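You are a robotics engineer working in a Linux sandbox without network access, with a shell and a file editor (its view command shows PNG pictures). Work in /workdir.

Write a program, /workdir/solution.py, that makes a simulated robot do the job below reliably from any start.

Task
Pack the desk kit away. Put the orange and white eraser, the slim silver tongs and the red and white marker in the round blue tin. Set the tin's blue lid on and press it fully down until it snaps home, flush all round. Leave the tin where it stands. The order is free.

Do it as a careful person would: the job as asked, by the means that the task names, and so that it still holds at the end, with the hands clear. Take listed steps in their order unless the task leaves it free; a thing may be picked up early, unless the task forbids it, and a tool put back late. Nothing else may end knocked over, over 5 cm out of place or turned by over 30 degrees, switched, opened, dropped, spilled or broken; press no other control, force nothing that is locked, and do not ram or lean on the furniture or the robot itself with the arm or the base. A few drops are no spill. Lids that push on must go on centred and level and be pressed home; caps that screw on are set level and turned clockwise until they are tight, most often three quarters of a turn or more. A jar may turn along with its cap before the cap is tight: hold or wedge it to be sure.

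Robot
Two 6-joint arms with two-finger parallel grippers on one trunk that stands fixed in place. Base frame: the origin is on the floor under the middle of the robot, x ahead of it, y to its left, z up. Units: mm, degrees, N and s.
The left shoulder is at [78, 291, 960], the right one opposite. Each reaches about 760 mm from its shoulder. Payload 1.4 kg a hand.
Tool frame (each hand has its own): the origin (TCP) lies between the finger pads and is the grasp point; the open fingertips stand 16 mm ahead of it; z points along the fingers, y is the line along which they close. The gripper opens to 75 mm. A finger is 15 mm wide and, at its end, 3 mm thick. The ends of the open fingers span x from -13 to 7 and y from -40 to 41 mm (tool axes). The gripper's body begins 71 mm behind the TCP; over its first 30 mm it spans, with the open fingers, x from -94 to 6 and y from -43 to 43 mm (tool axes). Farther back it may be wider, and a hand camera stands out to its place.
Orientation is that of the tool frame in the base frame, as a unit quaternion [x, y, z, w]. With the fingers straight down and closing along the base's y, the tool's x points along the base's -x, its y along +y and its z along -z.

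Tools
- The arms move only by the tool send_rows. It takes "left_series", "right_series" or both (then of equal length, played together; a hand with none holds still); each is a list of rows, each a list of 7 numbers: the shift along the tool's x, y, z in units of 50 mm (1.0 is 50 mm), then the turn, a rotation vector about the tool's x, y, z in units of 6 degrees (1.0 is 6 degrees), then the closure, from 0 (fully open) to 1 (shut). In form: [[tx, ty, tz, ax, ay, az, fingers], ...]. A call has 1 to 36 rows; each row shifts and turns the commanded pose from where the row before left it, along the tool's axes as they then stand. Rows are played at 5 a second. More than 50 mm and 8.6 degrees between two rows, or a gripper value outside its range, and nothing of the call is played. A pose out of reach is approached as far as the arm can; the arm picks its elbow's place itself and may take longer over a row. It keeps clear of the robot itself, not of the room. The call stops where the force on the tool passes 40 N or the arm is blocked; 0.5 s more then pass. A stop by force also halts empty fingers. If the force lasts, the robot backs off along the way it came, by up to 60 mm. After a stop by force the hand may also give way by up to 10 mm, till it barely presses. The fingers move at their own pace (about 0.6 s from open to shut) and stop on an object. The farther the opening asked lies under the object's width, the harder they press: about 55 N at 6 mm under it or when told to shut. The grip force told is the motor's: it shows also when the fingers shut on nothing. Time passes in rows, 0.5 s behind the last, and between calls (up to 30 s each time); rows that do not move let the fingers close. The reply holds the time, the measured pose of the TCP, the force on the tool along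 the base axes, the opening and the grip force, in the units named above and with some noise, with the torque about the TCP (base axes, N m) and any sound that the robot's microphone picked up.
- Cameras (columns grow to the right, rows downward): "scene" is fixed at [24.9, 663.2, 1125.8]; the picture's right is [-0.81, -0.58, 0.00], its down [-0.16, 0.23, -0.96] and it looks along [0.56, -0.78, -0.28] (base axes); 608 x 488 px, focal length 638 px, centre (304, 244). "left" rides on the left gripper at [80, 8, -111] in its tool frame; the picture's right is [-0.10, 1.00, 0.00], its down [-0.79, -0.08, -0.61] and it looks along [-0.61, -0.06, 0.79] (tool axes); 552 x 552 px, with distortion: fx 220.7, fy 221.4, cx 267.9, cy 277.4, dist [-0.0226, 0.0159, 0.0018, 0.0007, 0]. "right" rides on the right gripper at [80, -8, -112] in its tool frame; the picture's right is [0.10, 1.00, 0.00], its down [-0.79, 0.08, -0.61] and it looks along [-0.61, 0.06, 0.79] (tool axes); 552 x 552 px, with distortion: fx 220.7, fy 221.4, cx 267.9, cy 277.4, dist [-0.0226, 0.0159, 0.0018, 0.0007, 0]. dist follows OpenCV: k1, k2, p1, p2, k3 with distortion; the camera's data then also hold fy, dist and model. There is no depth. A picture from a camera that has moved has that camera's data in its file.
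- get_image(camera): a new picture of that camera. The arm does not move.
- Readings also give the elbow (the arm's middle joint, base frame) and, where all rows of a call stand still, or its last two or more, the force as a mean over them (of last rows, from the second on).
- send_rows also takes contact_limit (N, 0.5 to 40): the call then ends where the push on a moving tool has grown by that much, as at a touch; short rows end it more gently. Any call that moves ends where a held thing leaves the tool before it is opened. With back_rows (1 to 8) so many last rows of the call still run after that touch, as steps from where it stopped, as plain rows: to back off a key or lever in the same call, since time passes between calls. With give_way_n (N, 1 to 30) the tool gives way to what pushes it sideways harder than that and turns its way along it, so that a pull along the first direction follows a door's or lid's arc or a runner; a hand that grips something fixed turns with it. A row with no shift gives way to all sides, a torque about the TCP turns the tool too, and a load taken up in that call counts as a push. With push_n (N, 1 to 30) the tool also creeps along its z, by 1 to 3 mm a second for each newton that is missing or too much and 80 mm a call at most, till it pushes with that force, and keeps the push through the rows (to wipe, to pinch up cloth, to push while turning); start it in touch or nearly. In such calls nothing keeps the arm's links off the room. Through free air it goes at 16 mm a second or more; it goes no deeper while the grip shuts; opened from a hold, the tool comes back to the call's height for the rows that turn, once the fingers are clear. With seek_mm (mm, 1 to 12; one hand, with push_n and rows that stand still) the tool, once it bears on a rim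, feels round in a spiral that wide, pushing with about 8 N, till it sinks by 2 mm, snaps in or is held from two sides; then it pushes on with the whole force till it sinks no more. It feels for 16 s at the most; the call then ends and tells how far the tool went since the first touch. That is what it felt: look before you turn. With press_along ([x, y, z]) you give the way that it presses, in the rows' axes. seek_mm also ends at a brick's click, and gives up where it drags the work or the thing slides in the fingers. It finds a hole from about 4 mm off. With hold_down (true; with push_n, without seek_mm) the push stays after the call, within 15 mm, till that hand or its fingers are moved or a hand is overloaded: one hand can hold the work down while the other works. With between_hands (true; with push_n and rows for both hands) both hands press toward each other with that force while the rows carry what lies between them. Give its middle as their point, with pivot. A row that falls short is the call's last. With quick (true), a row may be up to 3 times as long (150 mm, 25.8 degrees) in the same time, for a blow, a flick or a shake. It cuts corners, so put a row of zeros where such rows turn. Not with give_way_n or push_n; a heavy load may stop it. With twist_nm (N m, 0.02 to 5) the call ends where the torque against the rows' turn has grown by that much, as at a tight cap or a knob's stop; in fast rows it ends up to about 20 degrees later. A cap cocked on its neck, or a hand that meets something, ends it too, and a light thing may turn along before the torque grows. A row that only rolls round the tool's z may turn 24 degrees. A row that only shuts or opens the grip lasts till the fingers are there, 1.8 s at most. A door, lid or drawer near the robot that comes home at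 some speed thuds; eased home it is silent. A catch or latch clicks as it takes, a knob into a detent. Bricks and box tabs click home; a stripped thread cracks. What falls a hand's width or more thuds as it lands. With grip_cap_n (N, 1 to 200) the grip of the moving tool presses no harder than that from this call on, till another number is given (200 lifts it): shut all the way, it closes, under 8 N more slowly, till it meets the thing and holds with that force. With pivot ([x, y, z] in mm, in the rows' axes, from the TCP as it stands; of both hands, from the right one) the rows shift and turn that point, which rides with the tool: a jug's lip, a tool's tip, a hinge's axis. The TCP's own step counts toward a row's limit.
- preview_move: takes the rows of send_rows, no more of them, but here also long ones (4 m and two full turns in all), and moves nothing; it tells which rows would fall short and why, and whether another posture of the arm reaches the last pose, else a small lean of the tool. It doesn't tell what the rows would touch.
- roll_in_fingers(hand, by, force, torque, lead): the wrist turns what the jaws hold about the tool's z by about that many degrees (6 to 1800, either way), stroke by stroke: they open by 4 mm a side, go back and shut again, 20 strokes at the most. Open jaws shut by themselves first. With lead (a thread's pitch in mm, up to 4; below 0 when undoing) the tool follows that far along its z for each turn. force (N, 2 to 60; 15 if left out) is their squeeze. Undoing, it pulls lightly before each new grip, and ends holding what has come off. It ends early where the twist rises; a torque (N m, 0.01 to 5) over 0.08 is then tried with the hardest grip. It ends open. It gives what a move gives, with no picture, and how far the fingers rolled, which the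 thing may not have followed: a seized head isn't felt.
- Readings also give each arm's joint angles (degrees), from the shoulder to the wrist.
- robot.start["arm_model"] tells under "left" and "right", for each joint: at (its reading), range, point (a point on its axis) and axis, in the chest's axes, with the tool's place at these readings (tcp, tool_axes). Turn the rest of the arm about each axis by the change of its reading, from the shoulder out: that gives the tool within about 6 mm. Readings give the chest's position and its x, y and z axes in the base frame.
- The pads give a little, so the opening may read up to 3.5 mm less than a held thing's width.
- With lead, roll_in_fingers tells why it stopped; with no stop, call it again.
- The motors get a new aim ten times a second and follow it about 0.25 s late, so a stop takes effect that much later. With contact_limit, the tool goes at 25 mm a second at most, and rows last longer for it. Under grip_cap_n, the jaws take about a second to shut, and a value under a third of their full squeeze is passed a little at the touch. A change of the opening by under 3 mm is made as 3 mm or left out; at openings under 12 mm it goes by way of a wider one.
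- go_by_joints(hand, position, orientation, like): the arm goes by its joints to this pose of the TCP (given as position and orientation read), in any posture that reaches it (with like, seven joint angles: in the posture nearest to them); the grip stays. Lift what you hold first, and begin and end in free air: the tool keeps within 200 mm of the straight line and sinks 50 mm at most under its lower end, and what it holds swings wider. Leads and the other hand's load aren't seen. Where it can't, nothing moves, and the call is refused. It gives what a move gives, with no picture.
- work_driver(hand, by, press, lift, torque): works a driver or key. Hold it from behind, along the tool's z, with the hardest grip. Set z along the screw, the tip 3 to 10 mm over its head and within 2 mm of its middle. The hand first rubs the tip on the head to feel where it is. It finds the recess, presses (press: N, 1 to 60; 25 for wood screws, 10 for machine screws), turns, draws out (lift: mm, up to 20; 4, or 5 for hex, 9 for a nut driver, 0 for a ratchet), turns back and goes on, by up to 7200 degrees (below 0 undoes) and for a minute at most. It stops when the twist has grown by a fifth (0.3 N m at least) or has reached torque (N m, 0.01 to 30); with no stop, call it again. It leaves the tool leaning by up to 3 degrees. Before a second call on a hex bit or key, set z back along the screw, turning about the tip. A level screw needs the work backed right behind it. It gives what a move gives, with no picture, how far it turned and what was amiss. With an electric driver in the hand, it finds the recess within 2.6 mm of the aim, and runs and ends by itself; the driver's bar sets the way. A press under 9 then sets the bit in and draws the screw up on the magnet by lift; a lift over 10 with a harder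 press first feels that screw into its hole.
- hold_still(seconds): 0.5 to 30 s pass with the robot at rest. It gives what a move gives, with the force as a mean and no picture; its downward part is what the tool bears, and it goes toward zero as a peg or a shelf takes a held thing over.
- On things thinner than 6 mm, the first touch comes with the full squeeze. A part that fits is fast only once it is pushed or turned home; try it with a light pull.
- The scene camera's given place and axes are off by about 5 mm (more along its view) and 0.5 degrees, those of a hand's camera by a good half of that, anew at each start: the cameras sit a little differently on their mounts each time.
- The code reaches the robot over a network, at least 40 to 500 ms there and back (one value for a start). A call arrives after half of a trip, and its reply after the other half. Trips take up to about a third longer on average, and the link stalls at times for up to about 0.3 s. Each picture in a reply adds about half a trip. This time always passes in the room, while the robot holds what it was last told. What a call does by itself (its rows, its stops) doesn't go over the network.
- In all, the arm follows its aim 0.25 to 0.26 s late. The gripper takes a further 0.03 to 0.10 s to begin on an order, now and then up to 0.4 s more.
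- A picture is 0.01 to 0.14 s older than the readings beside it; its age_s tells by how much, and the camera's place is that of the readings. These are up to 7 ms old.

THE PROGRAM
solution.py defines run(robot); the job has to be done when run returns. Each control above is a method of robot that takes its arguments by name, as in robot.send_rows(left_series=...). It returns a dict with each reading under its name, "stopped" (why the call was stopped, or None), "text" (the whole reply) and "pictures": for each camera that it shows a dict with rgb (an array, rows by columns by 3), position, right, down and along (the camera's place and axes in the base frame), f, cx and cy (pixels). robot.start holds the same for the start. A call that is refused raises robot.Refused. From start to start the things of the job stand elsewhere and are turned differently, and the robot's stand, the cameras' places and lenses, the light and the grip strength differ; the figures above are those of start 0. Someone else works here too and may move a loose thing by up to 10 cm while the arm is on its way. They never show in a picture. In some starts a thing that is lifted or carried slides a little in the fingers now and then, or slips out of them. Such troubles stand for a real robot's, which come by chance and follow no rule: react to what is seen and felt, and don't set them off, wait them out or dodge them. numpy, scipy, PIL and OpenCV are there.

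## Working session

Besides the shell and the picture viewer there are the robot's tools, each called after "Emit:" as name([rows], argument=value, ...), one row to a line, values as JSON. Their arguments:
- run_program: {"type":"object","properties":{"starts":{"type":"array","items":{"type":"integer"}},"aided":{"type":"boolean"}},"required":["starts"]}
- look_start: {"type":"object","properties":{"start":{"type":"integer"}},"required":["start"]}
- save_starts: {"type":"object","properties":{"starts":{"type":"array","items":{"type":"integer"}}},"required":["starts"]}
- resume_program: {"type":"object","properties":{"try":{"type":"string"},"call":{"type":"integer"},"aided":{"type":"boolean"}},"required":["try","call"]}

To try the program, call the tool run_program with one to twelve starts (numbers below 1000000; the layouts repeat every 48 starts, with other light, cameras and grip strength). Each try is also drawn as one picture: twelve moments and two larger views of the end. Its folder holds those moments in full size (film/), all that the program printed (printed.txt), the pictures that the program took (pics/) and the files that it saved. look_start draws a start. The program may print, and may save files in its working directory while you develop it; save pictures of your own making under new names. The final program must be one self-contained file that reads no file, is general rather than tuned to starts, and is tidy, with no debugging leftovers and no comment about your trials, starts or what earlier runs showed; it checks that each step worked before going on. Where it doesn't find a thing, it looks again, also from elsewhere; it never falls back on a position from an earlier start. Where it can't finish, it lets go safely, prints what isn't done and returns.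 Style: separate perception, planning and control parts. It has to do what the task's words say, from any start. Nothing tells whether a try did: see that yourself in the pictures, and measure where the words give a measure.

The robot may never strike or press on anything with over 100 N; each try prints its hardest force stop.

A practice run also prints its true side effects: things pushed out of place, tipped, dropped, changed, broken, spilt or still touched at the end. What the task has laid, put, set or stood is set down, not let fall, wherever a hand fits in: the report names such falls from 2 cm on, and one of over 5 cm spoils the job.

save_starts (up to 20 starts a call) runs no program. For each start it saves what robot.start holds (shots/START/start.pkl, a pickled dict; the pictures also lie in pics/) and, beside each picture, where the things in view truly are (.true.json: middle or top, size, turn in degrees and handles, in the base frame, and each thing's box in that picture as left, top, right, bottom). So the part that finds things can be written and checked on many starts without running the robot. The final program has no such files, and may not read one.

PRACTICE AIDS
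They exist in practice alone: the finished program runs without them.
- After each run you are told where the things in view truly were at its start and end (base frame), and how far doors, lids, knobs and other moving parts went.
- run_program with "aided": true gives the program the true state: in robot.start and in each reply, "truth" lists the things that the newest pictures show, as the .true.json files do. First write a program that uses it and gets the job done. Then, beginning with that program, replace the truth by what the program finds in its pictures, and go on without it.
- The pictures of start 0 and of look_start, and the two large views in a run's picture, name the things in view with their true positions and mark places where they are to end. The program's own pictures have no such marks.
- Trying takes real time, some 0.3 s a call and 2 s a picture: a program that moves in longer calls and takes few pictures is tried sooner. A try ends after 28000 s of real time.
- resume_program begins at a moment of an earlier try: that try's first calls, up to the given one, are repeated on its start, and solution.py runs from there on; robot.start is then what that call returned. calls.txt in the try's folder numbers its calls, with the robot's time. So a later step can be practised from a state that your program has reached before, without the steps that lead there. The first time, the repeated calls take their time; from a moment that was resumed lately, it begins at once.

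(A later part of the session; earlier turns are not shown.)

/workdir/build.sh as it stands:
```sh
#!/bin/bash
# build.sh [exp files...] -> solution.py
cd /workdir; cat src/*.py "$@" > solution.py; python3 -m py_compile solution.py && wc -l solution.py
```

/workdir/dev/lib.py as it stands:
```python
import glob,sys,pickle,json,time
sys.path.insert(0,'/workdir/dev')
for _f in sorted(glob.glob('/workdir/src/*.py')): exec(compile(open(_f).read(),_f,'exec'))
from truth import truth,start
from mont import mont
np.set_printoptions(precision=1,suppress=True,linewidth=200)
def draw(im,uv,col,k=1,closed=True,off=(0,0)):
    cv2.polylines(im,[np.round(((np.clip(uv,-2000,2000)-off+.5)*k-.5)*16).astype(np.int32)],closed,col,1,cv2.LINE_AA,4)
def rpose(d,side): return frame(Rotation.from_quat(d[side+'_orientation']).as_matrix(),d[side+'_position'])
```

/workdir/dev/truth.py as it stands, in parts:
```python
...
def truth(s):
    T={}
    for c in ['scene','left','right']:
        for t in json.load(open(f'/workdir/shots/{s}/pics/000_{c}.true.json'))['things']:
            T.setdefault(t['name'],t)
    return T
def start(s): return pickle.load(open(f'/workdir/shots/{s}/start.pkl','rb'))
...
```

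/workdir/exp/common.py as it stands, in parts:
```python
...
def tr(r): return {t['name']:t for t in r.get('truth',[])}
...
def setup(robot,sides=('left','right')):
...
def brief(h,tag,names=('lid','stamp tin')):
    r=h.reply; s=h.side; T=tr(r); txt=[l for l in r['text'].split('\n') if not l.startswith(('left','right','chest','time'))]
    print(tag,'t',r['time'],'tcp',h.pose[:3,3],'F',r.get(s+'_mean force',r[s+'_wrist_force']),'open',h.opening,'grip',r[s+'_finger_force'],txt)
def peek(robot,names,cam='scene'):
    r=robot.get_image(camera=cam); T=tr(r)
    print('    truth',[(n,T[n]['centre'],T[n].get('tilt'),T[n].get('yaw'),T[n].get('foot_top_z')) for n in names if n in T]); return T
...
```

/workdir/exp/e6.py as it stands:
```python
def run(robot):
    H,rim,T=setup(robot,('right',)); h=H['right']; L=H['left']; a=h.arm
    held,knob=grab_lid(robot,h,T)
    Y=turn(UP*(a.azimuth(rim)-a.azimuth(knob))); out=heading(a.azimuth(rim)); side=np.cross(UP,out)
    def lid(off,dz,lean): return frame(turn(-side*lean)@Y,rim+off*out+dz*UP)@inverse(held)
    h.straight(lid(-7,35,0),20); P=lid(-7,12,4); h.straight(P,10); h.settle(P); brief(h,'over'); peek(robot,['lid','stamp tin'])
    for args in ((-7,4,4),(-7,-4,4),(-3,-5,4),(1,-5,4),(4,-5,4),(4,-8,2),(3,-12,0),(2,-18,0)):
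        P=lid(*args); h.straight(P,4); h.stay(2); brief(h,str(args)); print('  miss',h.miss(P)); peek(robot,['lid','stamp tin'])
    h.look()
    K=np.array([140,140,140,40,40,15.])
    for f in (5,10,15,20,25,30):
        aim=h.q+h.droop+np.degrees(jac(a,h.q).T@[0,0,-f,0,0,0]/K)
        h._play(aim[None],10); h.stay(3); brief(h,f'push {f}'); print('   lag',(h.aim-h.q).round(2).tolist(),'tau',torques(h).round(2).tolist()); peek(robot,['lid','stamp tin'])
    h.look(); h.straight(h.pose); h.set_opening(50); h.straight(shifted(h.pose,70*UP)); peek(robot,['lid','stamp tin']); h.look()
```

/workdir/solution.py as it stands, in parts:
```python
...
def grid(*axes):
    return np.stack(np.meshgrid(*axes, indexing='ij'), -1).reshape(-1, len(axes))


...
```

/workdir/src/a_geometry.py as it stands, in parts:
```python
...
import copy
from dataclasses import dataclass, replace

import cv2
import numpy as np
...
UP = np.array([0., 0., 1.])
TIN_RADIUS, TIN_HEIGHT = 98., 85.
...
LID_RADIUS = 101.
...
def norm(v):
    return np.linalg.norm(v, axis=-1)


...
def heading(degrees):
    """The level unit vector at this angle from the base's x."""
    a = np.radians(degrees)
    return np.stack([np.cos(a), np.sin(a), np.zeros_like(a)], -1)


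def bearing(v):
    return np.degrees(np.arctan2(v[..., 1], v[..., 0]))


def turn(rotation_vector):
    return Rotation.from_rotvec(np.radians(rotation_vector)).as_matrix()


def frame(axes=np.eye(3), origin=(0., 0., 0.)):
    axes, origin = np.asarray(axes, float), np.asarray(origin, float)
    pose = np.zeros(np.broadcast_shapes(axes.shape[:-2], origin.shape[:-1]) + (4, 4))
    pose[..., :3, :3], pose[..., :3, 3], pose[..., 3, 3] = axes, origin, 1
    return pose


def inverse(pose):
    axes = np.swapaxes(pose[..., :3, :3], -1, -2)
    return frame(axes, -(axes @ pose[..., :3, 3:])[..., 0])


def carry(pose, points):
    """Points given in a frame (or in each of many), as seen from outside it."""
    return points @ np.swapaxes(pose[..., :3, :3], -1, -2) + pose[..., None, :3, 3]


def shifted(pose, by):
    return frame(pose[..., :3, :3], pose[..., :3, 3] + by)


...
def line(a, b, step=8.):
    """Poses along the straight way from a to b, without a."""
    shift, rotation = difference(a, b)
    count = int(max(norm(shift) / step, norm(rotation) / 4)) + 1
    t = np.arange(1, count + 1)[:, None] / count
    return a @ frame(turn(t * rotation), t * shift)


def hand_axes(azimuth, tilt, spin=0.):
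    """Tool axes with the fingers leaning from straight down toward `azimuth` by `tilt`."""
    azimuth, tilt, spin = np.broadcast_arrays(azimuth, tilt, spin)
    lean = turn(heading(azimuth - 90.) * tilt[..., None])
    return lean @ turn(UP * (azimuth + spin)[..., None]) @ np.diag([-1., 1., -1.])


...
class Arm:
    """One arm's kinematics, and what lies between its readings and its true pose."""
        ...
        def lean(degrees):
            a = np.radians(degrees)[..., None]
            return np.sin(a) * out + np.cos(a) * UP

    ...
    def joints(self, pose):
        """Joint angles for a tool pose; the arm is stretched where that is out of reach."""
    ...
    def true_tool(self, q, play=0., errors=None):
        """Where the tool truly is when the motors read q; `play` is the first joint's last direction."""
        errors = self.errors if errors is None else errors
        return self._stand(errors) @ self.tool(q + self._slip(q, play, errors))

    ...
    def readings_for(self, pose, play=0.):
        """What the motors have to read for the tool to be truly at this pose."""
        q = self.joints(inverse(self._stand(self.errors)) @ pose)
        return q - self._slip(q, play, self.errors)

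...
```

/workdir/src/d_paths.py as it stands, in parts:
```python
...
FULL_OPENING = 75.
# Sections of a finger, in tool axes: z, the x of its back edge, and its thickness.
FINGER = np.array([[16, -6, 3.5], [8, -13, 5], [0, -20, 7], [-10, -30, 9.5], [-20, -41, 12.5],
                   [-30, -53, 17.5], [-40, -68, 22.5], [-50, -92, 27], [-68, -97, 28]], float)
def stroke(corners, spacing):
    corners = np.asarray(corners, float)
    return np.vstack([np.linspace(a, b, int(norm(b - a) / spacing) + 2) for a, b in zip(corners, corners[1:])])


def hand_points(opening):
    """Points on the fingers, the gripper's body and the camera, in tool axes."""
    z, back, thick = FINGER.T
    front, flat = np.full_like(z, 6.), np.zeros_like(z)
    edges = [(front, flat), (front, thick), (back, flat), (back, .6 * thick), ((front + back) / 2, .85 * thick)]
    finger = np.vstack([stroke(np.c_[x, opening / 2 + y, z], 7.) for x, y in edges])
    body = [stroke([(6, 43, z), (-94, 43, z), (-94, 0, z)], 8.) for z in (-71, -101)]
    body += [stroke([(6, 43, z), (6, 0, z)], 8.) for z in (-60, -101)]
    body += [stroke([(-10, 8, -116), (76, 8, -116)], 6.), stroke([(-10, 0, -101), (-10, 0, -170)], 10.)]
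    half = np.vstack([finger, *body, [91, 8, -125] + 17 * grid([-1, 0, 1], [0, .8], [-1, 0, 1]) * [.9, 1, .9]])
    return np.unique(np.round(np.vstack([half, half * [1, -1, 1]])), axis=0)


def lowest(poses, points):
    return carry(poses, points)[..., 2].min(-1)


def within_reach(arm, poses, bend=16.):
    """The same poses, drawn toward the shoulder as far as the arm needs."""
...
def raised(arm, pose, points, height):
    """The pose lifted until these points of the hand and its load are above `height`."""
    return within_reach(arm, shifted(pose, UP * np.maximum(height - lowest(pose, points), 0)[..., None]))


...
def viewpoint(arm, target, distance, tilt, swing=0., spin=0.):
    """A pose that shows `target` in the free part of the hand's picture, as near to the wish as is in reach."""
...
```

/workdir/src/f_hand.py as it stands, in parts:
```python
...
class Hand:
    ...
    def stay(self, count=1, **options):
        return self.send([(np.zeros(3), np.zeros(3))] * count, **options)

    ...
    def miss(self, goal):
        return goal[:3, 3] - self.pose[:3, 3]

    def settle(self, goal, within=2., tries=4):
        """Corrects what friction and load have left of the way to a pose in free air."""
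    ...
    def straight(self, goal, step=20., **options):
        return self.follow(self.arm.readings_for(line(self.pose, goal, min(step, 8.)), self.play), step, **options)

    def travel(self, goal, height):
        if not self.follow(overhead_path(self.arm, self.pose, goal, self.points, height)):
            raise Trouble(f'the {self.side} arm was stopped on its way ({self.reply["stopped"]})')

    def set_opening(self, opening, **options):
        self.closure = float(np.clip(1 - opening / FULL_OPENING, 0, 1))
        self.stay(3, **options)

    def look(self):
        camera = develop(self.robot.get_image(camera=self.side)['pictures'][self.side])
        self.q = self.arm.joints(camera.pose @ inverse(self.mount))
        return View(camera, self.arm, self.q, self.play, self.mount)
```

```bash
cd /workdir
cat > src/e_plans.py <<'E'


# The hole punch that lives in the tin, in its own axes from the middle of the rim: its plate,
# and the outline of its head and lever, which rise along y.
PUNCH_PLATE = -37.5, 77.5, 52.5, -69.
PUNCH_ENDS = -35., 75.
PUNCH_OUTLINE = np.array([[-44, -44], [-33, -43], [0, -22], [20, -12], [47, -5]], float).T
TIN_FLOOR = -81.
PAD_END = 18.


def box_gap(pose, size, points):
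    """How far the points are from a box that is taken to reach down to the ground."""
    local = (points - pose[:3, 3]) @ pose[:3, :3]
    local[..., :2] = np.abs(local[..., :2])
    return np.max(local - np.array(size) / 2, axis=-1)


@dataclass
class Desk:
    """What is known of the things on the table."""
    rim: np.ndarray
    punch_yaw: float = 0.
    lid: np.ndarray = None              # the middle of its underside, while it lies on the table
    things: dict = None

    @property
    def table(self):
        return self.rim[2] - TIN_HEIGHT

    @property
    def safe_height(self):
        return self.rim[2] + 45

    @property
    def punch(self):
        return frame(turn(UP * self.punch_yaw), self.rim)

    def contains(self, thing):
        return norm((thing.centre - self.rim)[:2]) < TIN_RADIUS - 5

    def others(self, thing):
        return [other for other in self.things.values() if thing is None or other.kind is not thing.kind]

    def gap(self, points, but=None):
        """How far each point is from everything that stands on the table, save one thing."""
        x, y, z = np.moveaxis((points - self.rim) @ self.punch[:3, :3], -1, 0)
        gaps = [np.hypot(np.abs(np.hypot(x, y) - 97), np.maximum(z, 0)) - 1]
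        near, far, half, top = PUNCH_PLATE
        gaps.append(np.maximum.reduce([near - x, x - far, np.abs(y) - half, z - top]))
        gaps.append(np.maximum.reduce([PUNCH_ENDS[0] - x, x - PUNCH_ENDS[1], PUNCH_OUTLINE[0, 0] - y,
                                       y - PUNCH_OUTLINE[0, -1], .87 * (z - np.interp(y, *PUNCH_OUTLINE))]))
        gaps += [box_gap(other.pose, other.kind.size, points) for other in self.others(but)]
        if self.lid is not None:
            out, high = norm((points - self.lid)[..., :2]), points[..., 2] - self.table
            gaps += [np.maximum(out - LID_RADIUS, high - 18), np.maximum(out - 12, high - 35)]
        return np.minimum.reduce(gaps)

    def bed(self, points, but=None):
        """The height of what lies in the tin under these points."""
        x, y, _ = np.moveaxis((points - self.rim) @ self.punch[:3, :3], -1, 0)
        near, far, half, top = PUNCH_PLATE
        height = np.where((x > near) & (x < far) & (np.abs(y) < half), top, TIN_FLOOR)
        body = (x > PUNCH_ENDS[0]) & (x < PUNCH_ENDS[1]) & (y > PUNCH_OUTLINE[0, 0]) & (y < PUNCH_OUTLINE[0, -1])
        height = self.rim[2] + np.where(body, np.interp(y, *PUNCH_OUTLINE), height)
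        for other in self.others(but):
            if self.contains(other):
                over = box_gap(other.pose, other.kind.size, points - 200 * UP) < 2
                height = np.maximum(height, over * (other.centre[2] + other.kind.size[2] / 2))
        return height


def best_choice(cost, bounds, rounds=7, count=1500):
    """Minimises a cost that takes many rows of choices at once; returns the best row and its cost."""
    random = np.random.default_rng(0)
    low, high = np.array(bounds, float).T
    choices = random.uniform(low, high, (4 * count, len(low)))
    costs = cost(choices)
    for spread in np.geomspace(.2, .02, rounds):
        order = np.argsort(costs)[:count // 25]
        children = np.repeat(choices[order], 25, 0)
        children += spread * (high - low) * random.normal(size=children.shape) * (random.random(children.shape) < .5)
        children = np.clip(children, low, high)
        choices, costs = np.vstack([choices[order], children]), np.r_[costs[order], cost(children)]
    return choices[costs.argmin()], costs.min()


def shortfall(value, wanted, least):
    """A cost that is nil above `wanted`, 1 at `least`, and forbidding below that."""
    return np.clip((wanted - value) / (wanted - least), 0, 1) ** 2 + (value < least) * (50 + least - value)


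def strain(arm, poses):
    """What it costs to go down to these poses from above: a stretched arm is unsteady, joints have ends."""
    q, above = arm.readings_for(poses), arm.readings_for(shifted(poses, 35 * UP))
    bend = np.minimum(q[:, 2], above[:, 2] + 4) - arm.STRAIGHT
    beyond = norm(arm.true_tool(q)[:, :3, 3] - poses[:, :3, 3])
    room = np.minimum(q - arm.limits[:, 0], arm.limits[:, 1] - q).min(1)
    return 1.5 * shortfall(bend, 45, 16) + .3 * beyond + shortfall(room, 20, 6)


def hand_cloud(poses, openings):
    """The hand's points at many poses, each with its own opening."""
    shut, wide = hand_points(0.), hand_points(FULL_OPENING)
    share = (np.broadcast_to(openings, len(poses)) / FULL_OPENING)[:, None, None]
    return carry(poses, shut + share * (wide - shut))


def grip_poses(size, lean, along, roll):
    """Tool poses in a lying thing's axes: the fingers across it at `along`, their tips on the table."""
    axes = turn(roll[:, None] * [1, 0, 0]) @ hand_axes(0., lean)
    tips = grid([-6., 6.], [-size[1] / 2 - 3, size[1] / 2 + 3], [PAD_END])
    height = -size[2] / 2 - (tips @ axes[:, 2].T).min(0)
    pinch = (height / -axes[:, 2, 2]).clip(max=PAD_END)[:, None] * axes[:, :, 2]
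    return frame(axes, np.c_[along - pinch[:, 0], -pinch[:, 1], height])


@dataclass
class Grasp:
    """A way to take a thing, which stays the same when the thing turns out to lie a little differently."""
    crosswise: bool                     # by its ends, not by its sides
    lean: np.ndarray
    along: np.ndarray
    roll: np.ndarray
    skew: np.ndarray                    # the closing fingers turn the thing by this much
    side: np.ndarray                    # from which of its ends the hand comes
    margin: np.ndarray

    def size(self, thing):
        length, width, height = thing.kind.size
        return (width, length, height) if self.crosswise else (length, width, height)

    def opening(self, thing):
        skew = np.radians(np.abs(self.skew))
        return np.minimum(self.size(thing)[1] / np.cos(skew) + 26 * np.tan(skew) + 2 * self.margin, FULL_OPENING)

    def _facing(self):
        return 90. * self.crosswise + 180. * (self.side > 0)

    def holding(self, thing):
        """The thing's pose in the tool's axes once the fingers have closed."""
        grip = grip_poses(self.size(thing), self.lean, self.along, self.roll)
        return inverse(frame(turn(self._facing()[:, None] * UP)) @ grip)

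    def pose(self, thing):
        grip = grip_poses(self.size(thing), self.lean, 0 * self.along, self.roll)
        facing = self._facing()
        return thing.pose @ frame(turn((facing + self.skew)[:, None] * UP), self.along[:, None] * heading(facing)) @ grip

    def cost(self, arm, desk, thing):
        poses, kind = self.pose(thing), thing.kind
        cost = (strain(arm, poses) + (self.skew / 22) ** 2 + (self.roll / kind.most_roll) ** 2 + .4 * self.crosswise
                + .5 * (self.along / kind.most_offset) ** 2 + .3 * (self.lean / 50) ** 2 + shortfall(self.margin, 12, 3))
        worth = cost < 40
        cloud = hand_cloud(poses[worth], self.opening(thing)[worth])
        body = hand_points(0.)[:, 2] < -40
        cost[~worth] += 60
        cost[worth] += (2 * shortfall(desk.gap(cloud, thing).min(1), 14, 3)
                        + shortfall(cloud[:, body, 2].min(1) - desk.table, 25, 9))
        return cost


def grasp_bounds(kind, crosswise):
    offset, skew = (3., 5.) if crosswise else (kind.most_offset, 35.)
    return [(-25, 55), (-offset, offset), (-kind.most_roll, kind.most_roll), (-skew, skew), (-1, 1), (4, 14)]


def held_axes(holding, yaw, pitch, roll):
    """Tool axes that give a held thing this yaw, pitch and roll; yaw 0 has it point away from the hand."""
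    outward = np.where(holding[..., 2, 0] - holding[..., 0, 0] < 0, 180., 0.)
    axes = turn(yaw[:, None] * UP) @ turn(pitch[:, None] * [0, 1, 0]) @ turn(roll[:, None] * [1, 0, 0])
    return axes @ turn(outward[..., None] * UP) @ np.swapaxes(holding[..., :3, :3], -1, -2)


TIN_BOUNDS = [(-45, 45), (-78, 78), (-180, 180), (-22, 22), (-35, 35), (0, 25)]


def tin_places(arm, desk, kind, holding, width, choices):
    """Tool poses that lay a held thing in the tin, with their costs and how far the thing would fall."""
    x, y, yaw, pitch, roll, air = choices.T
    axes = held_axes(holding, yaw + desk.punch_yaw, pitch, roll)
    centres = carry(desk.punch, np.c_[x, y, 0 * x])
    lying = frame(axes @ holding[..., :3, :3], centres)
    body = carry(lying, kind.points)
    nothing = Thing(kind, desk.rim, 0.)
    lying[:, 2, 3] += (desk.bed(body, nothing) - body[..., 2]).max(1) + air
    poses, body = lying @ inverse(holding), carry(lying, kind.points)
    spine = grid([-4., 0., 4.], [-1., 1.], np.linspace(.1, .5, 5) * kind.size[0])
    spine = carry(frame(turn(bearing(lying[:, :3, 0])[:, None] * UP), centres), np.c_[spine[:, 1] * spine[:, 2], spine[:, 0], 0 * spine[:, 0]])
    supports = desk.bed(spine, nothing).reshape(-1, 3, 2, 5).max(3)
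    fall = lying[:, 2, 3] - kind.size[2] / 2 - supports.min((1, 2))
    headroom = desk.rim[2] - desk.bed(body, nothing).max(1) - kind.size[2]
    cost = (strain(arm, poses) + 3 * shortfall(-fall, -3, -42) + np.clip(fall - 16, 0, 4) / 4 + air / 15
            + 2 * shortfall(headroom, 22, 6) + 2 * shortfall(96 - norm((body - desk.rim)[..., :2]).max(1), 14, 4)
            + .5 * (pitch / 22) ** 2 + .5 * (roll / 35) ** 2)
    worth = cost < 40
    cost[~worth] += 60
    cost[worth] += 3 * shortfall(desk.gap(hand_cloud(poses[worth], width + 8.), nothing).min(1), 9, -1.5)
    return poses, cost, fall


def plan_packing(arm, desk, thing):
    """The best grasp of a thing that also lets this arm lay it in the tin, and its cost."""
    plans = []
    for crosswise in (False, True)[:1 + (thing.kind.size[0] < FULL_OPENING - 8)]:
        def cost(choices):
            grasp = Grasp(crosswise, *choices[:, :6].T)
            return grasp.cost(arm, desk, thing) + tin_places(
                arm, desk, thing.kind, grasp.holding(thing), grasp.size(thing)[1], choices[:, 6:])[1]

        choice, value = best_choice(cost, grasp_bounds(thing.kind, crosswise) + TIN_BOUNDS, 12)
        plans.append((Grasp(crosswise, *choice[:6, None]), value))
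    return min(plans, key=lambda plan: plan[1])


def plan_release(arm, desk, kind, holding, width):
    """The best tool pose for laying what the hand holds in the tin, its cost and the fall."""
    choice, _ = best_choice(lambda c: tin_places(arm, desk, kind, holding, width, c)[1], TIN_BOUNDS, 9)
    return [values[0] for values in tin_places(arm, desk, kind, holding, width, choice[None])]
E
cat > src/c_things.py <<'E'


@dataclass(eq=False)
class Kind:
    """One of the things to be packed."""
    name: str
    size: tuple
    most_roll: float                    # how far the line of the fingers may slope when they take it
    most_offset: float                  # how far from its middle it may be held

    @property
    def points(self):
        length, width, height = np.array(self.size) / 2
        section = grid([-width, 0., width], [-height, height])
        if self.name == 'marker':
            section = height * heading(np.arange(0., 360., 45.))[:, :2]
        return np.array([(x, y, z) for x in np.linspace(-length, length, int(length / 5) + 1) for y, z in section])


ERASER = Kind('eraser', (62., 22., 12.), 14., 16.)
MARKER = Kind('marker', (135., 19., 18.), 20., 42.)
TONGS = Kind('tongs', (120., 11., 7.), 7., 30.)


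@dataclass
class Thing:
    """Where such a thing lies."""
    kind: Kind
    centre: np.ndarray
    yaw: float

    @property
    def pose(self):
        return frame(turn(UP * self.yaw), self.centre)
E
python3 - <<'E'
s=open('/workdir/src/d_paths.py').read()
a=s.index('def hand_points'); b=s.index('def lowest')
s=s[:a]+'''@lru_cache(maxsize=None)
def hand_points(opening):
    """Points on the fingers, the gripper's body and the camera, in tool axes."""
    z, back, thick = FINGER.T
    front, flat = np.full_like(z, 6.), np.zeros_like(z)
    edges = [(front, flat, 9.), (front, thick, 7.), (back, .6 * thick, 9.), ((front + back) / 2, .85 * thick, 12.)]
    finger = np.vstack([stroke(np.c_[x, y, z], spacing) for x, y, spacing in edges]) + [0, opening / 2, 0]
    body = [stroke([(6, 0, -71), (6, 43, -71), (-94, 43, -71), (-94, 0, -71)], 12.),
            stroke([(6, 0, -101), (6, 43, -101)], 10.), stroke([(-10, 8, -116), (76, 8, -116)], 7.),
            [91, 8, -125] + grid([-16, 0, 16], [13], [-16, 0, 16])]
    half = np.vstack([finger, *body])
    return np.vstack([half, half * [1, -1, 1]])


'''+s[b:]
s=s.replace('''    corners = np.asarray(corners, float)
    return np.vstack([np.linspace(a, b, int(norm(b - a) / spacing) + 2) for a, b in zip(corners, corners[1:])])
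''','''    """Evenly spaced points along a broken line."""
    corners = np.asarray(corners, float)
    run = np.r_[0., np.cumsum(norm(np.diff(corners, axis=0)))]
    stops = np.linspace(0, run[-1], int(run[-1] / spacing) + 2)
    return np.stack([np.interp(stops, run, values) for values in corners.T], -1)
''').replace("FINGER = np.array([[16, -6, 3.5]","FINGER = np.array([[18, -6, 3.5]")
open('/workdir/src/d_paths.py','w').write(s)
s=open('/workdir/src/a_geometry.py').read()
s=s.replace("from dataclasses import dataclass, replace\n","from dataclasses import dataclass, replace\nfrom functools import lru_cache\n")
open('/workdir/src/a_geometry.py','w').write(s)
E
cat >> dev/lib.py <<'E'
def true_desk(T):
    d=Desk(np.r_[T['stamp tin']['centre'][:2],810.],T['stamp tin']['yaw']-180.,np.r_[T['lid']['centre'][:2],725.] if 'lid' in T else None,{})
    for k,n,o in ((ERASER,'eraser',0),(MARKER,'marker pen',0),(TONGS,'stamp tongs',90)):
        if n in T: d.things[k]=Thing(k,np.r_[T[n]['centre'][:2],725+k.size[2]/2],T[n]['yaw']+o)
    return d
E
cd dev; cat > t30.py <<'E'
from lib import *
print(len(hand_points(0.)))
for s in map(int,sys.argv[1:]):
    st=start(s); d=true_desk(truth(s)); A={k:Arm(st,k) for k in ('left','right')}
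    for k,t in d.things.items():
        for side in (('left','right') if k is ERASER else ('left',)):
            t0=time.time(); a=A[side]; g,c=plan_packing(a,d,t); h=g.holding(t)[0]; P,c2,fall=plan_release(a,d,k,h,g.size(t)[1]); O=inverse(d.punch)@P@h
            print(f"{s} {k.name} {side[0]} c{c:.1f} g{g.cost(a,d,t)[0]:.1f} p{c2:.1f} X{int(g.crosswise)} lean{g.lean[0]:.0f} s{g.along[0]:.0f} r{g.roll[0]:.0f} k{g.skew[0]:.0f} m{g.margin[0]:.0f} | at {O[:3,3].round()} ax {O[:3,0].round(2).tolist()} fall{fall:.0f} gap{d.gap(hand_cloud(P[None],g.size(t)[1]+8),t).min():.0f} bend{a.joints(P)[2]-13.8:.0f} {time.time()-t0:.0f}s")
E
python3 t30.py 0 13 35
```

```text
194
0 eraser l c0.7 g0.3 p0.3 X0 lean41 s6 r1 k-2 m14 | at [-25. -37. -24.] ax [-0.78, 0.61, -0.11] fall14 gap8 bend45 9s
0 eraser r c0.5 g0.5 p0.0 X1 lean27 s1 r-1 k0 m12 | at [-26. -37. -30.] ax [-0.81, 0.58, 0.01] fall7 gap9 bend49 8s
0 marker l c0.8 g0.3 p0.5 X0 lean42 s19 r2 k-2 m11 | at [-16. -35. -27.] ax [0.9, -0.37, 0.23] fall8 gap7 bend44 5s
0 tongs l c0.6 g0.3 p0.3 X0 lean40 s10 r-0 k-0 m13 | at [-23. -33. -27.] ax [-0.77, 0.62, -0.12] fall13 gap9 bend42 5s
13 eraser l c0.7 g0.6 p0.1 X1 lean40 s-0 r-0 k-0 m14 | at [-25. -37. -31.] ax [-0.99, 0.11, -0.09] fall7 gap9 bend46 8s
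13 eraser r c0.7 g0.4 p0.3 X0 lean41 s-7 r-4 k0 m10 | at [  3. -38. -26.] ax [-0.93, -0.35, 0.08] fall12 gap8 bend50 8s
13 marker l c0.7 g0.3 p0.3 X0 lean29 s23 r-2 k-1 m11 | at [ -1. -39. -26.] ax [0.97, -0.05, 0.24] fall9 gap8 bend46 5s
13 tongs l c0.4 g0.2 p0.2 X0 lean21 s14 r0 k-0 m13 | at [-22. -34. -29.] ax [-0.81, 0.58, -0.08] fall12 gap9 bend43 4s
35 eraser l c3.1 g0.9 p2.1 X1 lean45 s0 r4 k-1 m11 | at [-25. -37. -30.] ax [-0.89, -0.39, -0.24] fall7 gap2 bend39 6s
35 eraser r c1.6 g0.4 p1.1 X0 lean41 s9 r1 k1 m10 | at [ -7. -35. -22.] ax [-0.93, -0.08, -0.35] fall16 gap6 bend37 7s
35 marker l c2.5 g1.3 p1.1 X0 lean43 s4 r-15 k-8 m12 | at [-14. -36. -21.] ax [-0.89, 0.27, -0.36] fall14 gap7 bend38 4s
35 tongs l c1.2 g0.3 p0.8 X0 lean44 s8 r1 k-3 m14 | at [-22. -33. -25.] ax [-0.84, 0.43, -0.32] fall16 gap8 bend38 4s
```

```bash
cd /workdir; cat >> exp/common.py <<'E'
NAMES={'eraser':'eraser','marker':'marker pen','tongs':'stamp tongs'}
def true_desk(T):
    d=Desk(np.r_[T['stamp tin']['centre'][:2],810.],T['stamp tin']['yaw']-180.,np.r_[T['lid']['centre'][:2],725.] if 'lid' in T else None,{})
    for k,n,o in ((ERASER,'eraser',0),(MARKER,'marker pen',0),(TONGS,'stamp tongs',90)):
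        if n in T: d.things[k]=Thing(k,np.array(T[n]['centre'],float)+(2.5*UP if k is TONGS else 0),T[n]['yaw']+o)
    return d
def rel(d,t): return (inverse(d.punch)@np.r_[t['centre'],1])[:3],t['yaw'],t['tilt'],t['foot_top_z']
E
cat > exp/e7.py <<'E'
def run(robot):
    H,rim,T=setup(robot,('left',)); h=H['left']; a=h.arm; T.update(tr(robot.get_image(camera='scene'))); d=true_desk(T)
    for k in (MARKER,ERASER,TONGS):
        n=NAMES[k.name]; t=d.things[k]; g,c=plan_packing(a,d,t); G=g.pose(t)[0]; print('==',k.name,c,g)
        h.set_opening(g.opening(t)[0]); h.travel(shifted(G,45*UP),d.safe_height); h.look(); h.straight(shifted(G,10*UP),10); h.settle(shifted(G,10*UP))
        h.straight(shifted(G,-6*UP),5); print('miss',h.miss(G)); h.look(); h.set_opening(0); h.stay(1); brief(h,'grip'); print('miss',h.miss(G))
        hold=g.holding(t)[0]; h.load=carry(hold,k.points); h.straight(within_reach(a,shifted(G,50*UP))); brief(h,'lift'); print('expect',(h.pose@hold)[:3,3],(h.pose@hold)[:3,0].round(2).tolist()); peek(robot,[n],'left')
        P,c2,fall=plan_release(a,d,k,hold,g.size(t)[1]); O=inverse(d.punch)@P@hold; print('plan',O[:3,3],O[:3,0].round(2).tolist(),'fall',fall)
        h.travel(shifted(P,30*UP),d.safe_height); h.look(); h.straight(shifted(P,8*UP),8); h.settle(shifted(P,8*UP)); h.straight(shifted(P,-4*UP),4); print('miss',h.miss(P)); brief(h,'set')
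        T=tr(robot.get_image(camera='left')); print('  before',n in T and rel(d,T[n]))
        h.set_opening(h.opening+9); h.load=np.zeros((0,3)); h.stay(3); h.straight(within_reach(a,shifted(h.pose,70*UP)),12)
        h.travel(raised(a,viewpoint(a,rim-30*UP,200,15,0,0),h.points,860),850)
        T=tr(robot.get_image(camera='left')); print('  after',[(m,rel(d,T[m])) for m in NAMES.values() if m in T and T[m]['centre'][2]>0 and norm(np.array(T[m]['centre'][:2])-rim[:2])<98])
        if n in T: d.things[k]=true_desk(T).things[k]
E
./build.sh exp/common.py exp/e7.py
```

```text
975 solution.py
```

Emit:
run_program(starts=[0,13], aided=true)

```text
start 0: the program ran to its end; ended at 146 s after 98 calls; force stops 0; side effects: none; picture: runs/015_start0/film.png
truly, at the start (base frame, mm): eraser middle [448.0, -50.0, 731.0], turned 104.0 degrees; stamp tin middle [605.0, -50.0, 767.0], turned 180.0 degrees; stamp tongs middle [445.0, 165.0, 726.0], turned 86.0 degrees; marker pen middle [590.0, 200.0, 734.0], turned -67.0 degrees; lid middle [555.0, -290.0, 742.0], turned 180.0 degrees; stamp tongs leg middle [455.0, 164.0, 731.0], turned to -0.0 degrees (shut 0.0, open 4.0); hole punch lever middle [625.0, -40.0, 787.0], turned to -0.0 degrees (shut 0.0, open 16.0)
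truly, at the end (base frame, mm): eraser middle [585.0, -111.0, 768.0], turned 123.0 degrees; stamp tin middle [605.0, -50.0, 767.0], turned 180.0 degrees; stamp tongs middle [460.0, 81.0, 726.0], turned 121.0 degrees; lid middle [555.0, -290.0, 742.0], turned 180.0 degrees; stamp tongs leg middle [469.0, 86.0, 731.0], turned to -0.0 degrees (shut 0.0, open 4.0); hole punch lever middle [625.0, -40.0, 787.0], turned to -0.0 degrees (shut 0.0, open 16.0); hole punch middle [625.0, -50.0, 748.0], turned 180.0 degrees; rubber stamp middle [805.0, -250.0, 764.0], turned 180.0 degrees
truly, parts that move: stamp tongs leg turns from 0 (shut) to 4 (open) degrees: -0 at the start, -0 to -0 on the way, -0 at the end; hole punch lever turns from 0 (shut) to 16 (open) degrees: -0 at the start, -0 to -0 on the way, -0 at the end
40.5]), along=array([18.4]), roll=array([3.2]), skew=array([0.6]), side=array([-0.2]), margin=array([13.]))
miss [-1.7  1.  -0.3]
grip t 57.2 tcp [597.7 188.9 744.2] F [-4.26, 0.23, 2.57] open 19.0 grip 55.0 []
miss [-4.1  1.2 -0.9]
lift t 58.7 tcp [592.5 187.3 790.9] F [2.8, 0.8, -3.0] open 19.0 grip 54.7 []
expect [588.9 197.1 781.6] [0.39, -0.92, 0.0]
    truth [('marker pen', [585.0, 199.0, 780.0], 1, -68.0, [770.0, 789.0])]
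plan [-17.3 -34.9 -26.4] [0.89, -0.36, 0.29] fall 8.534448531512794
miss [-2.1  4.3 -3.3]
set t 67.8 tcp [596.7 -91.7 798.8] F [-5.7, 4.3, 3.6] open 18.7 grip 55.0 []
  before (array([-18., -39., -24.]), -24.0, 17, [757.0, 815.0])
  after [('marker pen', (array([-21., -55., -55.]), -19.0, 155, [726.0, 785.0]))]
== eraser 0.6141889468919354 Grasp(crosswise=False, lean=array([39.3]), along=array([1.5]), roll=array([-0.4]), skew=array([-0.3]), side=array([0.7]), margin=array([12.8]))
miss [-0.8 -0.   2.5]
grip t 93.5 tcp [448.5 -42.3 740.4] F [-3.07, 2.26, 3.16] open 20.8 grip 54.8 []
miss [-2.4  0.2  2.5]
lift t 94.9 tcp [445.1 -41.1 789.9] F [2.0, -0.3, -3.8] open 20.8 grip 55.1 []
expect [446.9 -49.  778.1] [-0.24, 0.97, 0.0]
    truth [('eraser', [447.0, -47.0, 779.0], 1, 105.0, [773.0, 785.0])]
plan [-25.5 -45.8 -27.1] [-0.62, 0.76, -0.2] fall 12.928789758591051
miss [ 1.6  2.7 -0.7]
set t 104.8 tcp [571.7 -90.2 793.5] F [-11.7, 7.9, 3.6] open 20.8 grip 54.8 []
  before (array([-28., -47., -26.]), 130.0, 12, [772.0, 797.0])
  after [('eraser', (array([-20., -61., -42.]), 117.0, 25, [750.0, 787.0])), ('marker pen', (array([-21., -55., -55.]), -20.0, 156, [726.0, 784.0]))]
== tongs 0.6748574691106028 Grasp(crosswise=False, lean=array([32.8]), along=array([12.1]), roll=array([0.5]), skew=array([1.2]), side=array([0.3]), margin=array([12.5]))
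miss [0.3 0.8 1.9]
grip t 126.8 tcp [448.8 162.5 741.3] F [-1.41, 0.35, 5.98] open 0.0 grip 41.9 []
miss [-1.4  2.   2.2]
lift t 128.2 tcp [448.8 162.2 795.1] F [-1.1, -0.3, -4.2] open 0.0 grip 42.5 []
expect [446.5 162.5 780.1] [-1.0, 0.06, -0.01]
    truth [('stamp tongs', [460.0, 81.0, 726.0], 0, 121.0, [725.0, 728.0])]
plan [-27.4 -42.  -26.5] [-0.8, 0.51, -0.31] fall 5.98431055571541
miss [0.4 0.5 1.1]
set t 138.0 tcp [575.2 -91.2 797.4] F [2.8, -1.3, 2.7] open 0.0 grip 42.3 []
  before (array([-145.,  131.,  -84.]), 121.0, 0, [725.0, 728.0])
  after [('eraser', (array([-20., -61., -42.]), 123.0, 21, [752.0, 785.0])), ('marker pen', (array([-21., -55., -55.]), -19.0, 156, [726.0, 784.0]))]

start 13: the program crashed; ended at 56 s after 40 calls; force stops 0; side effects: none; picture: runs/015_start13/film.png
truly, at the start (base frame, mm): eraser middle [434.0, 45.0, 731.0], turned -104.0 degrees; stamp tin middle [570.0, 68.0, 767.0], turned 180.0 degrees; stamp tongs middle [439.0, 170.0, 726.0], turned -14.0 degrees; marker pen middle [606.0, 227.0, 734.0], turned 16.0 degrees; lid middle [520.0, -172.0, 742.0], turned 180.0 degrees; stamp tongs leg middle [437.0, 160.0, 731.0], turned to -0.0 degrees (shut 0.0, open 4.0); hole punch lever middle [590.0, 78.0, 787.0], turned to -0.0 degrees (shut 0.0, open 16.0); hole punch middle [590.0, 68.0, 748.0], turned 180.0 degrees
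truly, at the end (base frame, mm): eraser middle [434.0, 45.0, 731.0], turned -104.0 degrees; stamp tin middle [570.0, 68.0, 767.0], turned 180.0 degrees; stamp tongs middle [439.0, 170.0, 726.0], turned -14.0 degrees; marker pen middle [692.0, 231.0, 735.0], turned -4.0 degrees; lid middle [520.0, -172.0, 742.0], turned 180.0 degrees; hole punch lever middle [590.0, 78.0, 787.0], turned to -0.0 degrees (shut 0.0, open 16.0); hole punch middle [590.0, 68.0, 748.0], turned 180.0 degrees; stamp tongs leg middle [437.0, 160.0, 731.0], turned to -0.0 degrees (shut 0.0, open 4.0); rubber stamp middle [770.0, -132.0, 764.0], turned 180.0 degrees
truly, parts that move: stamp tongs leg turns from 0 (shut) to 4 (open) degrees: -0 at the start, -0 to -0 on the way, -0 at the end; hole punch lever turns from 0 (shut) to 16 (open) degrees: -0 at the start, -0 to -0 on the way, -0 at the end
left 8 [0.3 0.3 0.2 0.3 0.3 0.3 0.2 0.3] [-1.4  2.6  4.1] [-0.5 -0.3  0.5 -0.  -1.   1.4  0.1  1.1  0.4  0.6 -0.3 -0.5  0.4  0.8  0.2  0.9 -0.6  1.  -0.8 -0.6 -0.6 -0.2  0.6]
== marker 0.6602910832481772 Grasp(crosswise=False, lean=array([26.]), along=array([20.8]), roll=array([-3.4]), skew=array([-2.5]), side=array([-0.5]), margin=array([11.5]))
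miss [-2.  -0.  -1.8]
grip t 51.5 tcp [625.1 233.9 746.1] F [-4.75, 1.36, 3.2] open 19.0 grip 58.1 []
miss [-4.2 -1.8 -1.6]
lift t 52.9 tcp [620.6 233.1 791.6] F [4.3, 0.1, -2.7] open 19.0 grip 57.6 []
expect [605.6 228.8 781. ] [0.97, 0.24, 0.0]
    truth [('marker pen', [603.0, 227.0, 779.0], 1, 18.0, [769.0, 789.0])]
plan [ -2.1 -37.9 -24.3] [0.96, -0.12, 0.25] fall 10.634616355720595
   !! left 55.9 stopped in row 5 (left hand): the held thing left the tool; the commanded pose is now the measured one ['stopped in row 5 (left hand): the held thing left the tool; the commanded pose is now the measured one']
Traceback (most recent call last):
  File "solution.py", line 970, in run
    h.travel(shifted(P,30*UP),d.safe_height); h.look(); h.straight(shifted(P,8*UP),8); h.settle(shifted(P,8*UP)); h.straight(shifted(P,-4*UP),4); print('miss',h.miss(P)); brief(h,'set')
    ~~~~~~~~^^^^^^^^^^^^^^^^^^^^^^^^^^^^^^^^
  File "solution.py", line 902, in travel
    raise Trouble(f'the {self.side} arm was stopped on its way ({self.reply["stopped"]})')
<run_path>.Trouble: the left arm was stopped on its way (stopped in row 5 (left hand): the held thing left the tool; the commanded pose is now the measured one)
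```

```bash
cd /workdir
python3 - <<'E'
s=open('src/e_plans.py').read()
a=s.index('    def gap(self'); b=s.index('    def bed(')
s=s[:a]+'''    def wall_gap(self, points):
        """How far each point is from the tin's wall."""
        return np.hypot(np.abs(norm((points - self.rim)[..., :2]) - 97), np.maximum(points[..., 2] - self.rim[2], 0)) - 1

    def clutter_gap(self, points, but):
        """How far each point is from the punch, the lid and the things that are not of one kind."""
        x, y, z = np.moveaxis((points - self.rim) @ self.punch[:3, :3], -1, 0)
        near, far, half, top = PUNCH_PLATE
        gaps = [np.maximum.reduce([near - x, x - far, np.abs(y) - half, z - top]),
                np.maximum.reduce([PUNCH_ENDS[0] - x, x - PUNCH_ENDS[1], PUNCH_OUTLINE[0, 0] - y,
                                   y - PUNCH_OUTLINE[0, -1], .87 * (z - np.interp(y, *PUNCH_OUTLINE))])]
        gaps += [box_gap(other.pose, other.kind.size, points) for other in self.others(but)]
        if self.lid is not None:
            out, high = norm((points - self.lid)[..., :2]), points[..., 2] - self.table
            gaps += [np.maximum(out - LID_RADIUS, high - 18), np.maximum(out - 12, high - 35)]
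        return np.minimum.reduce(gaps)

    def gap(self, points, but):
        return np.minimum(self.wall_gap(points), self.clutter_gap(points, but))

'''+s[b:]
s=s.replace('''    def others(self, thing):
        return [other for other in self.things.values() if thing is None or other.kind is not thing.kind]''','''    def others(self, kind):
        return [thing for thing in self.things.values() if thing.kind is not kind]''')
s=s.replace("def bed(self, points, but=None)","def bed(self, points, but)").replace("desk.gap(cloud, thing)","desk.gap(cloud, kind)")
a=s.index("    nothing = Thing"); b=s.index("def plan_packing")
s=s[:a]+'''    lying[:, 2, 3] += (desk.bed(body, kind) - body[..., 2]).max(1) + air
    poses, body = lying @ inverse(holding), carry(lying, kind.points)
    halves = grid([-6., 0., 6.], [-1., 1.], np.linspace(8, kind.size[0] / 2, 5))
    halves = np.c_[halves[:, 1] * halves[:, 2], halves[:, 0], 0 * halves[:, 0]]
    supports = desk.bed(carry(frame(turn(bearing(lying[:, :3, 0])[:, None] * UP), centres), halves), kind)
    fall = lying[:, 2, 3] - kind.size[2] / 2 - supports.reshape(-1, 6, 5).max(2).min(1)
    headroom = desk.rim[2] - desk.bed(body, kind).max(1) - kind.size[2]
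    uphill = kind.size[0] / 2 * np.sin(np.radians(yaw))
    cost = (strain(arm, poses) + 3 * shortfall(-fall, -3, -44) + air / 10 + 2 * shortfall(headroom, 24, 6)
            + 2 * shortfall(96 - norm((body - desk.rim)[..., :2]).max(1), 12, 3)
            + (uphill / 28) ** 2 + (pitch / 18) ** 2 + .5 * (roll / 30) ** 2)
    worth = cost < 40
    cloud = hand_cloud(poses[worth], width + 8.)
    cost[~worth] += 60
    cost[worth] += (3 * shortfall(desk.wall_gap(cloud).min(1), 12, 3)
                    + shortfall(desk.clutter_gap(cloud, kind).min(1), 3, -2))
    return poses, cost, fall


'''+s[b:]
open('src/e_plans.py','w').write(s)
E
cd dev; sed -i 's/+8),t).min()/+8),k).min()/' t30.py; export OMP_NUM_THREADS=1 OPENBLAS_NUM_THREADS=1; (python3 t30.py $(seq 0 23) > p0.txt &  python3 t30.py $(seq 24 47) > p1.txt; wait) ; cat p0.txt p1.txt | awk '{c=substr($4,2)+0; if (c>3.2 && ($2!="eraser")) print}'; echo; head -13 p0.txt
```

```text
Still running in the background as job /tmp/bash_jobs.1000/c8782861042b (pid 2737).
```

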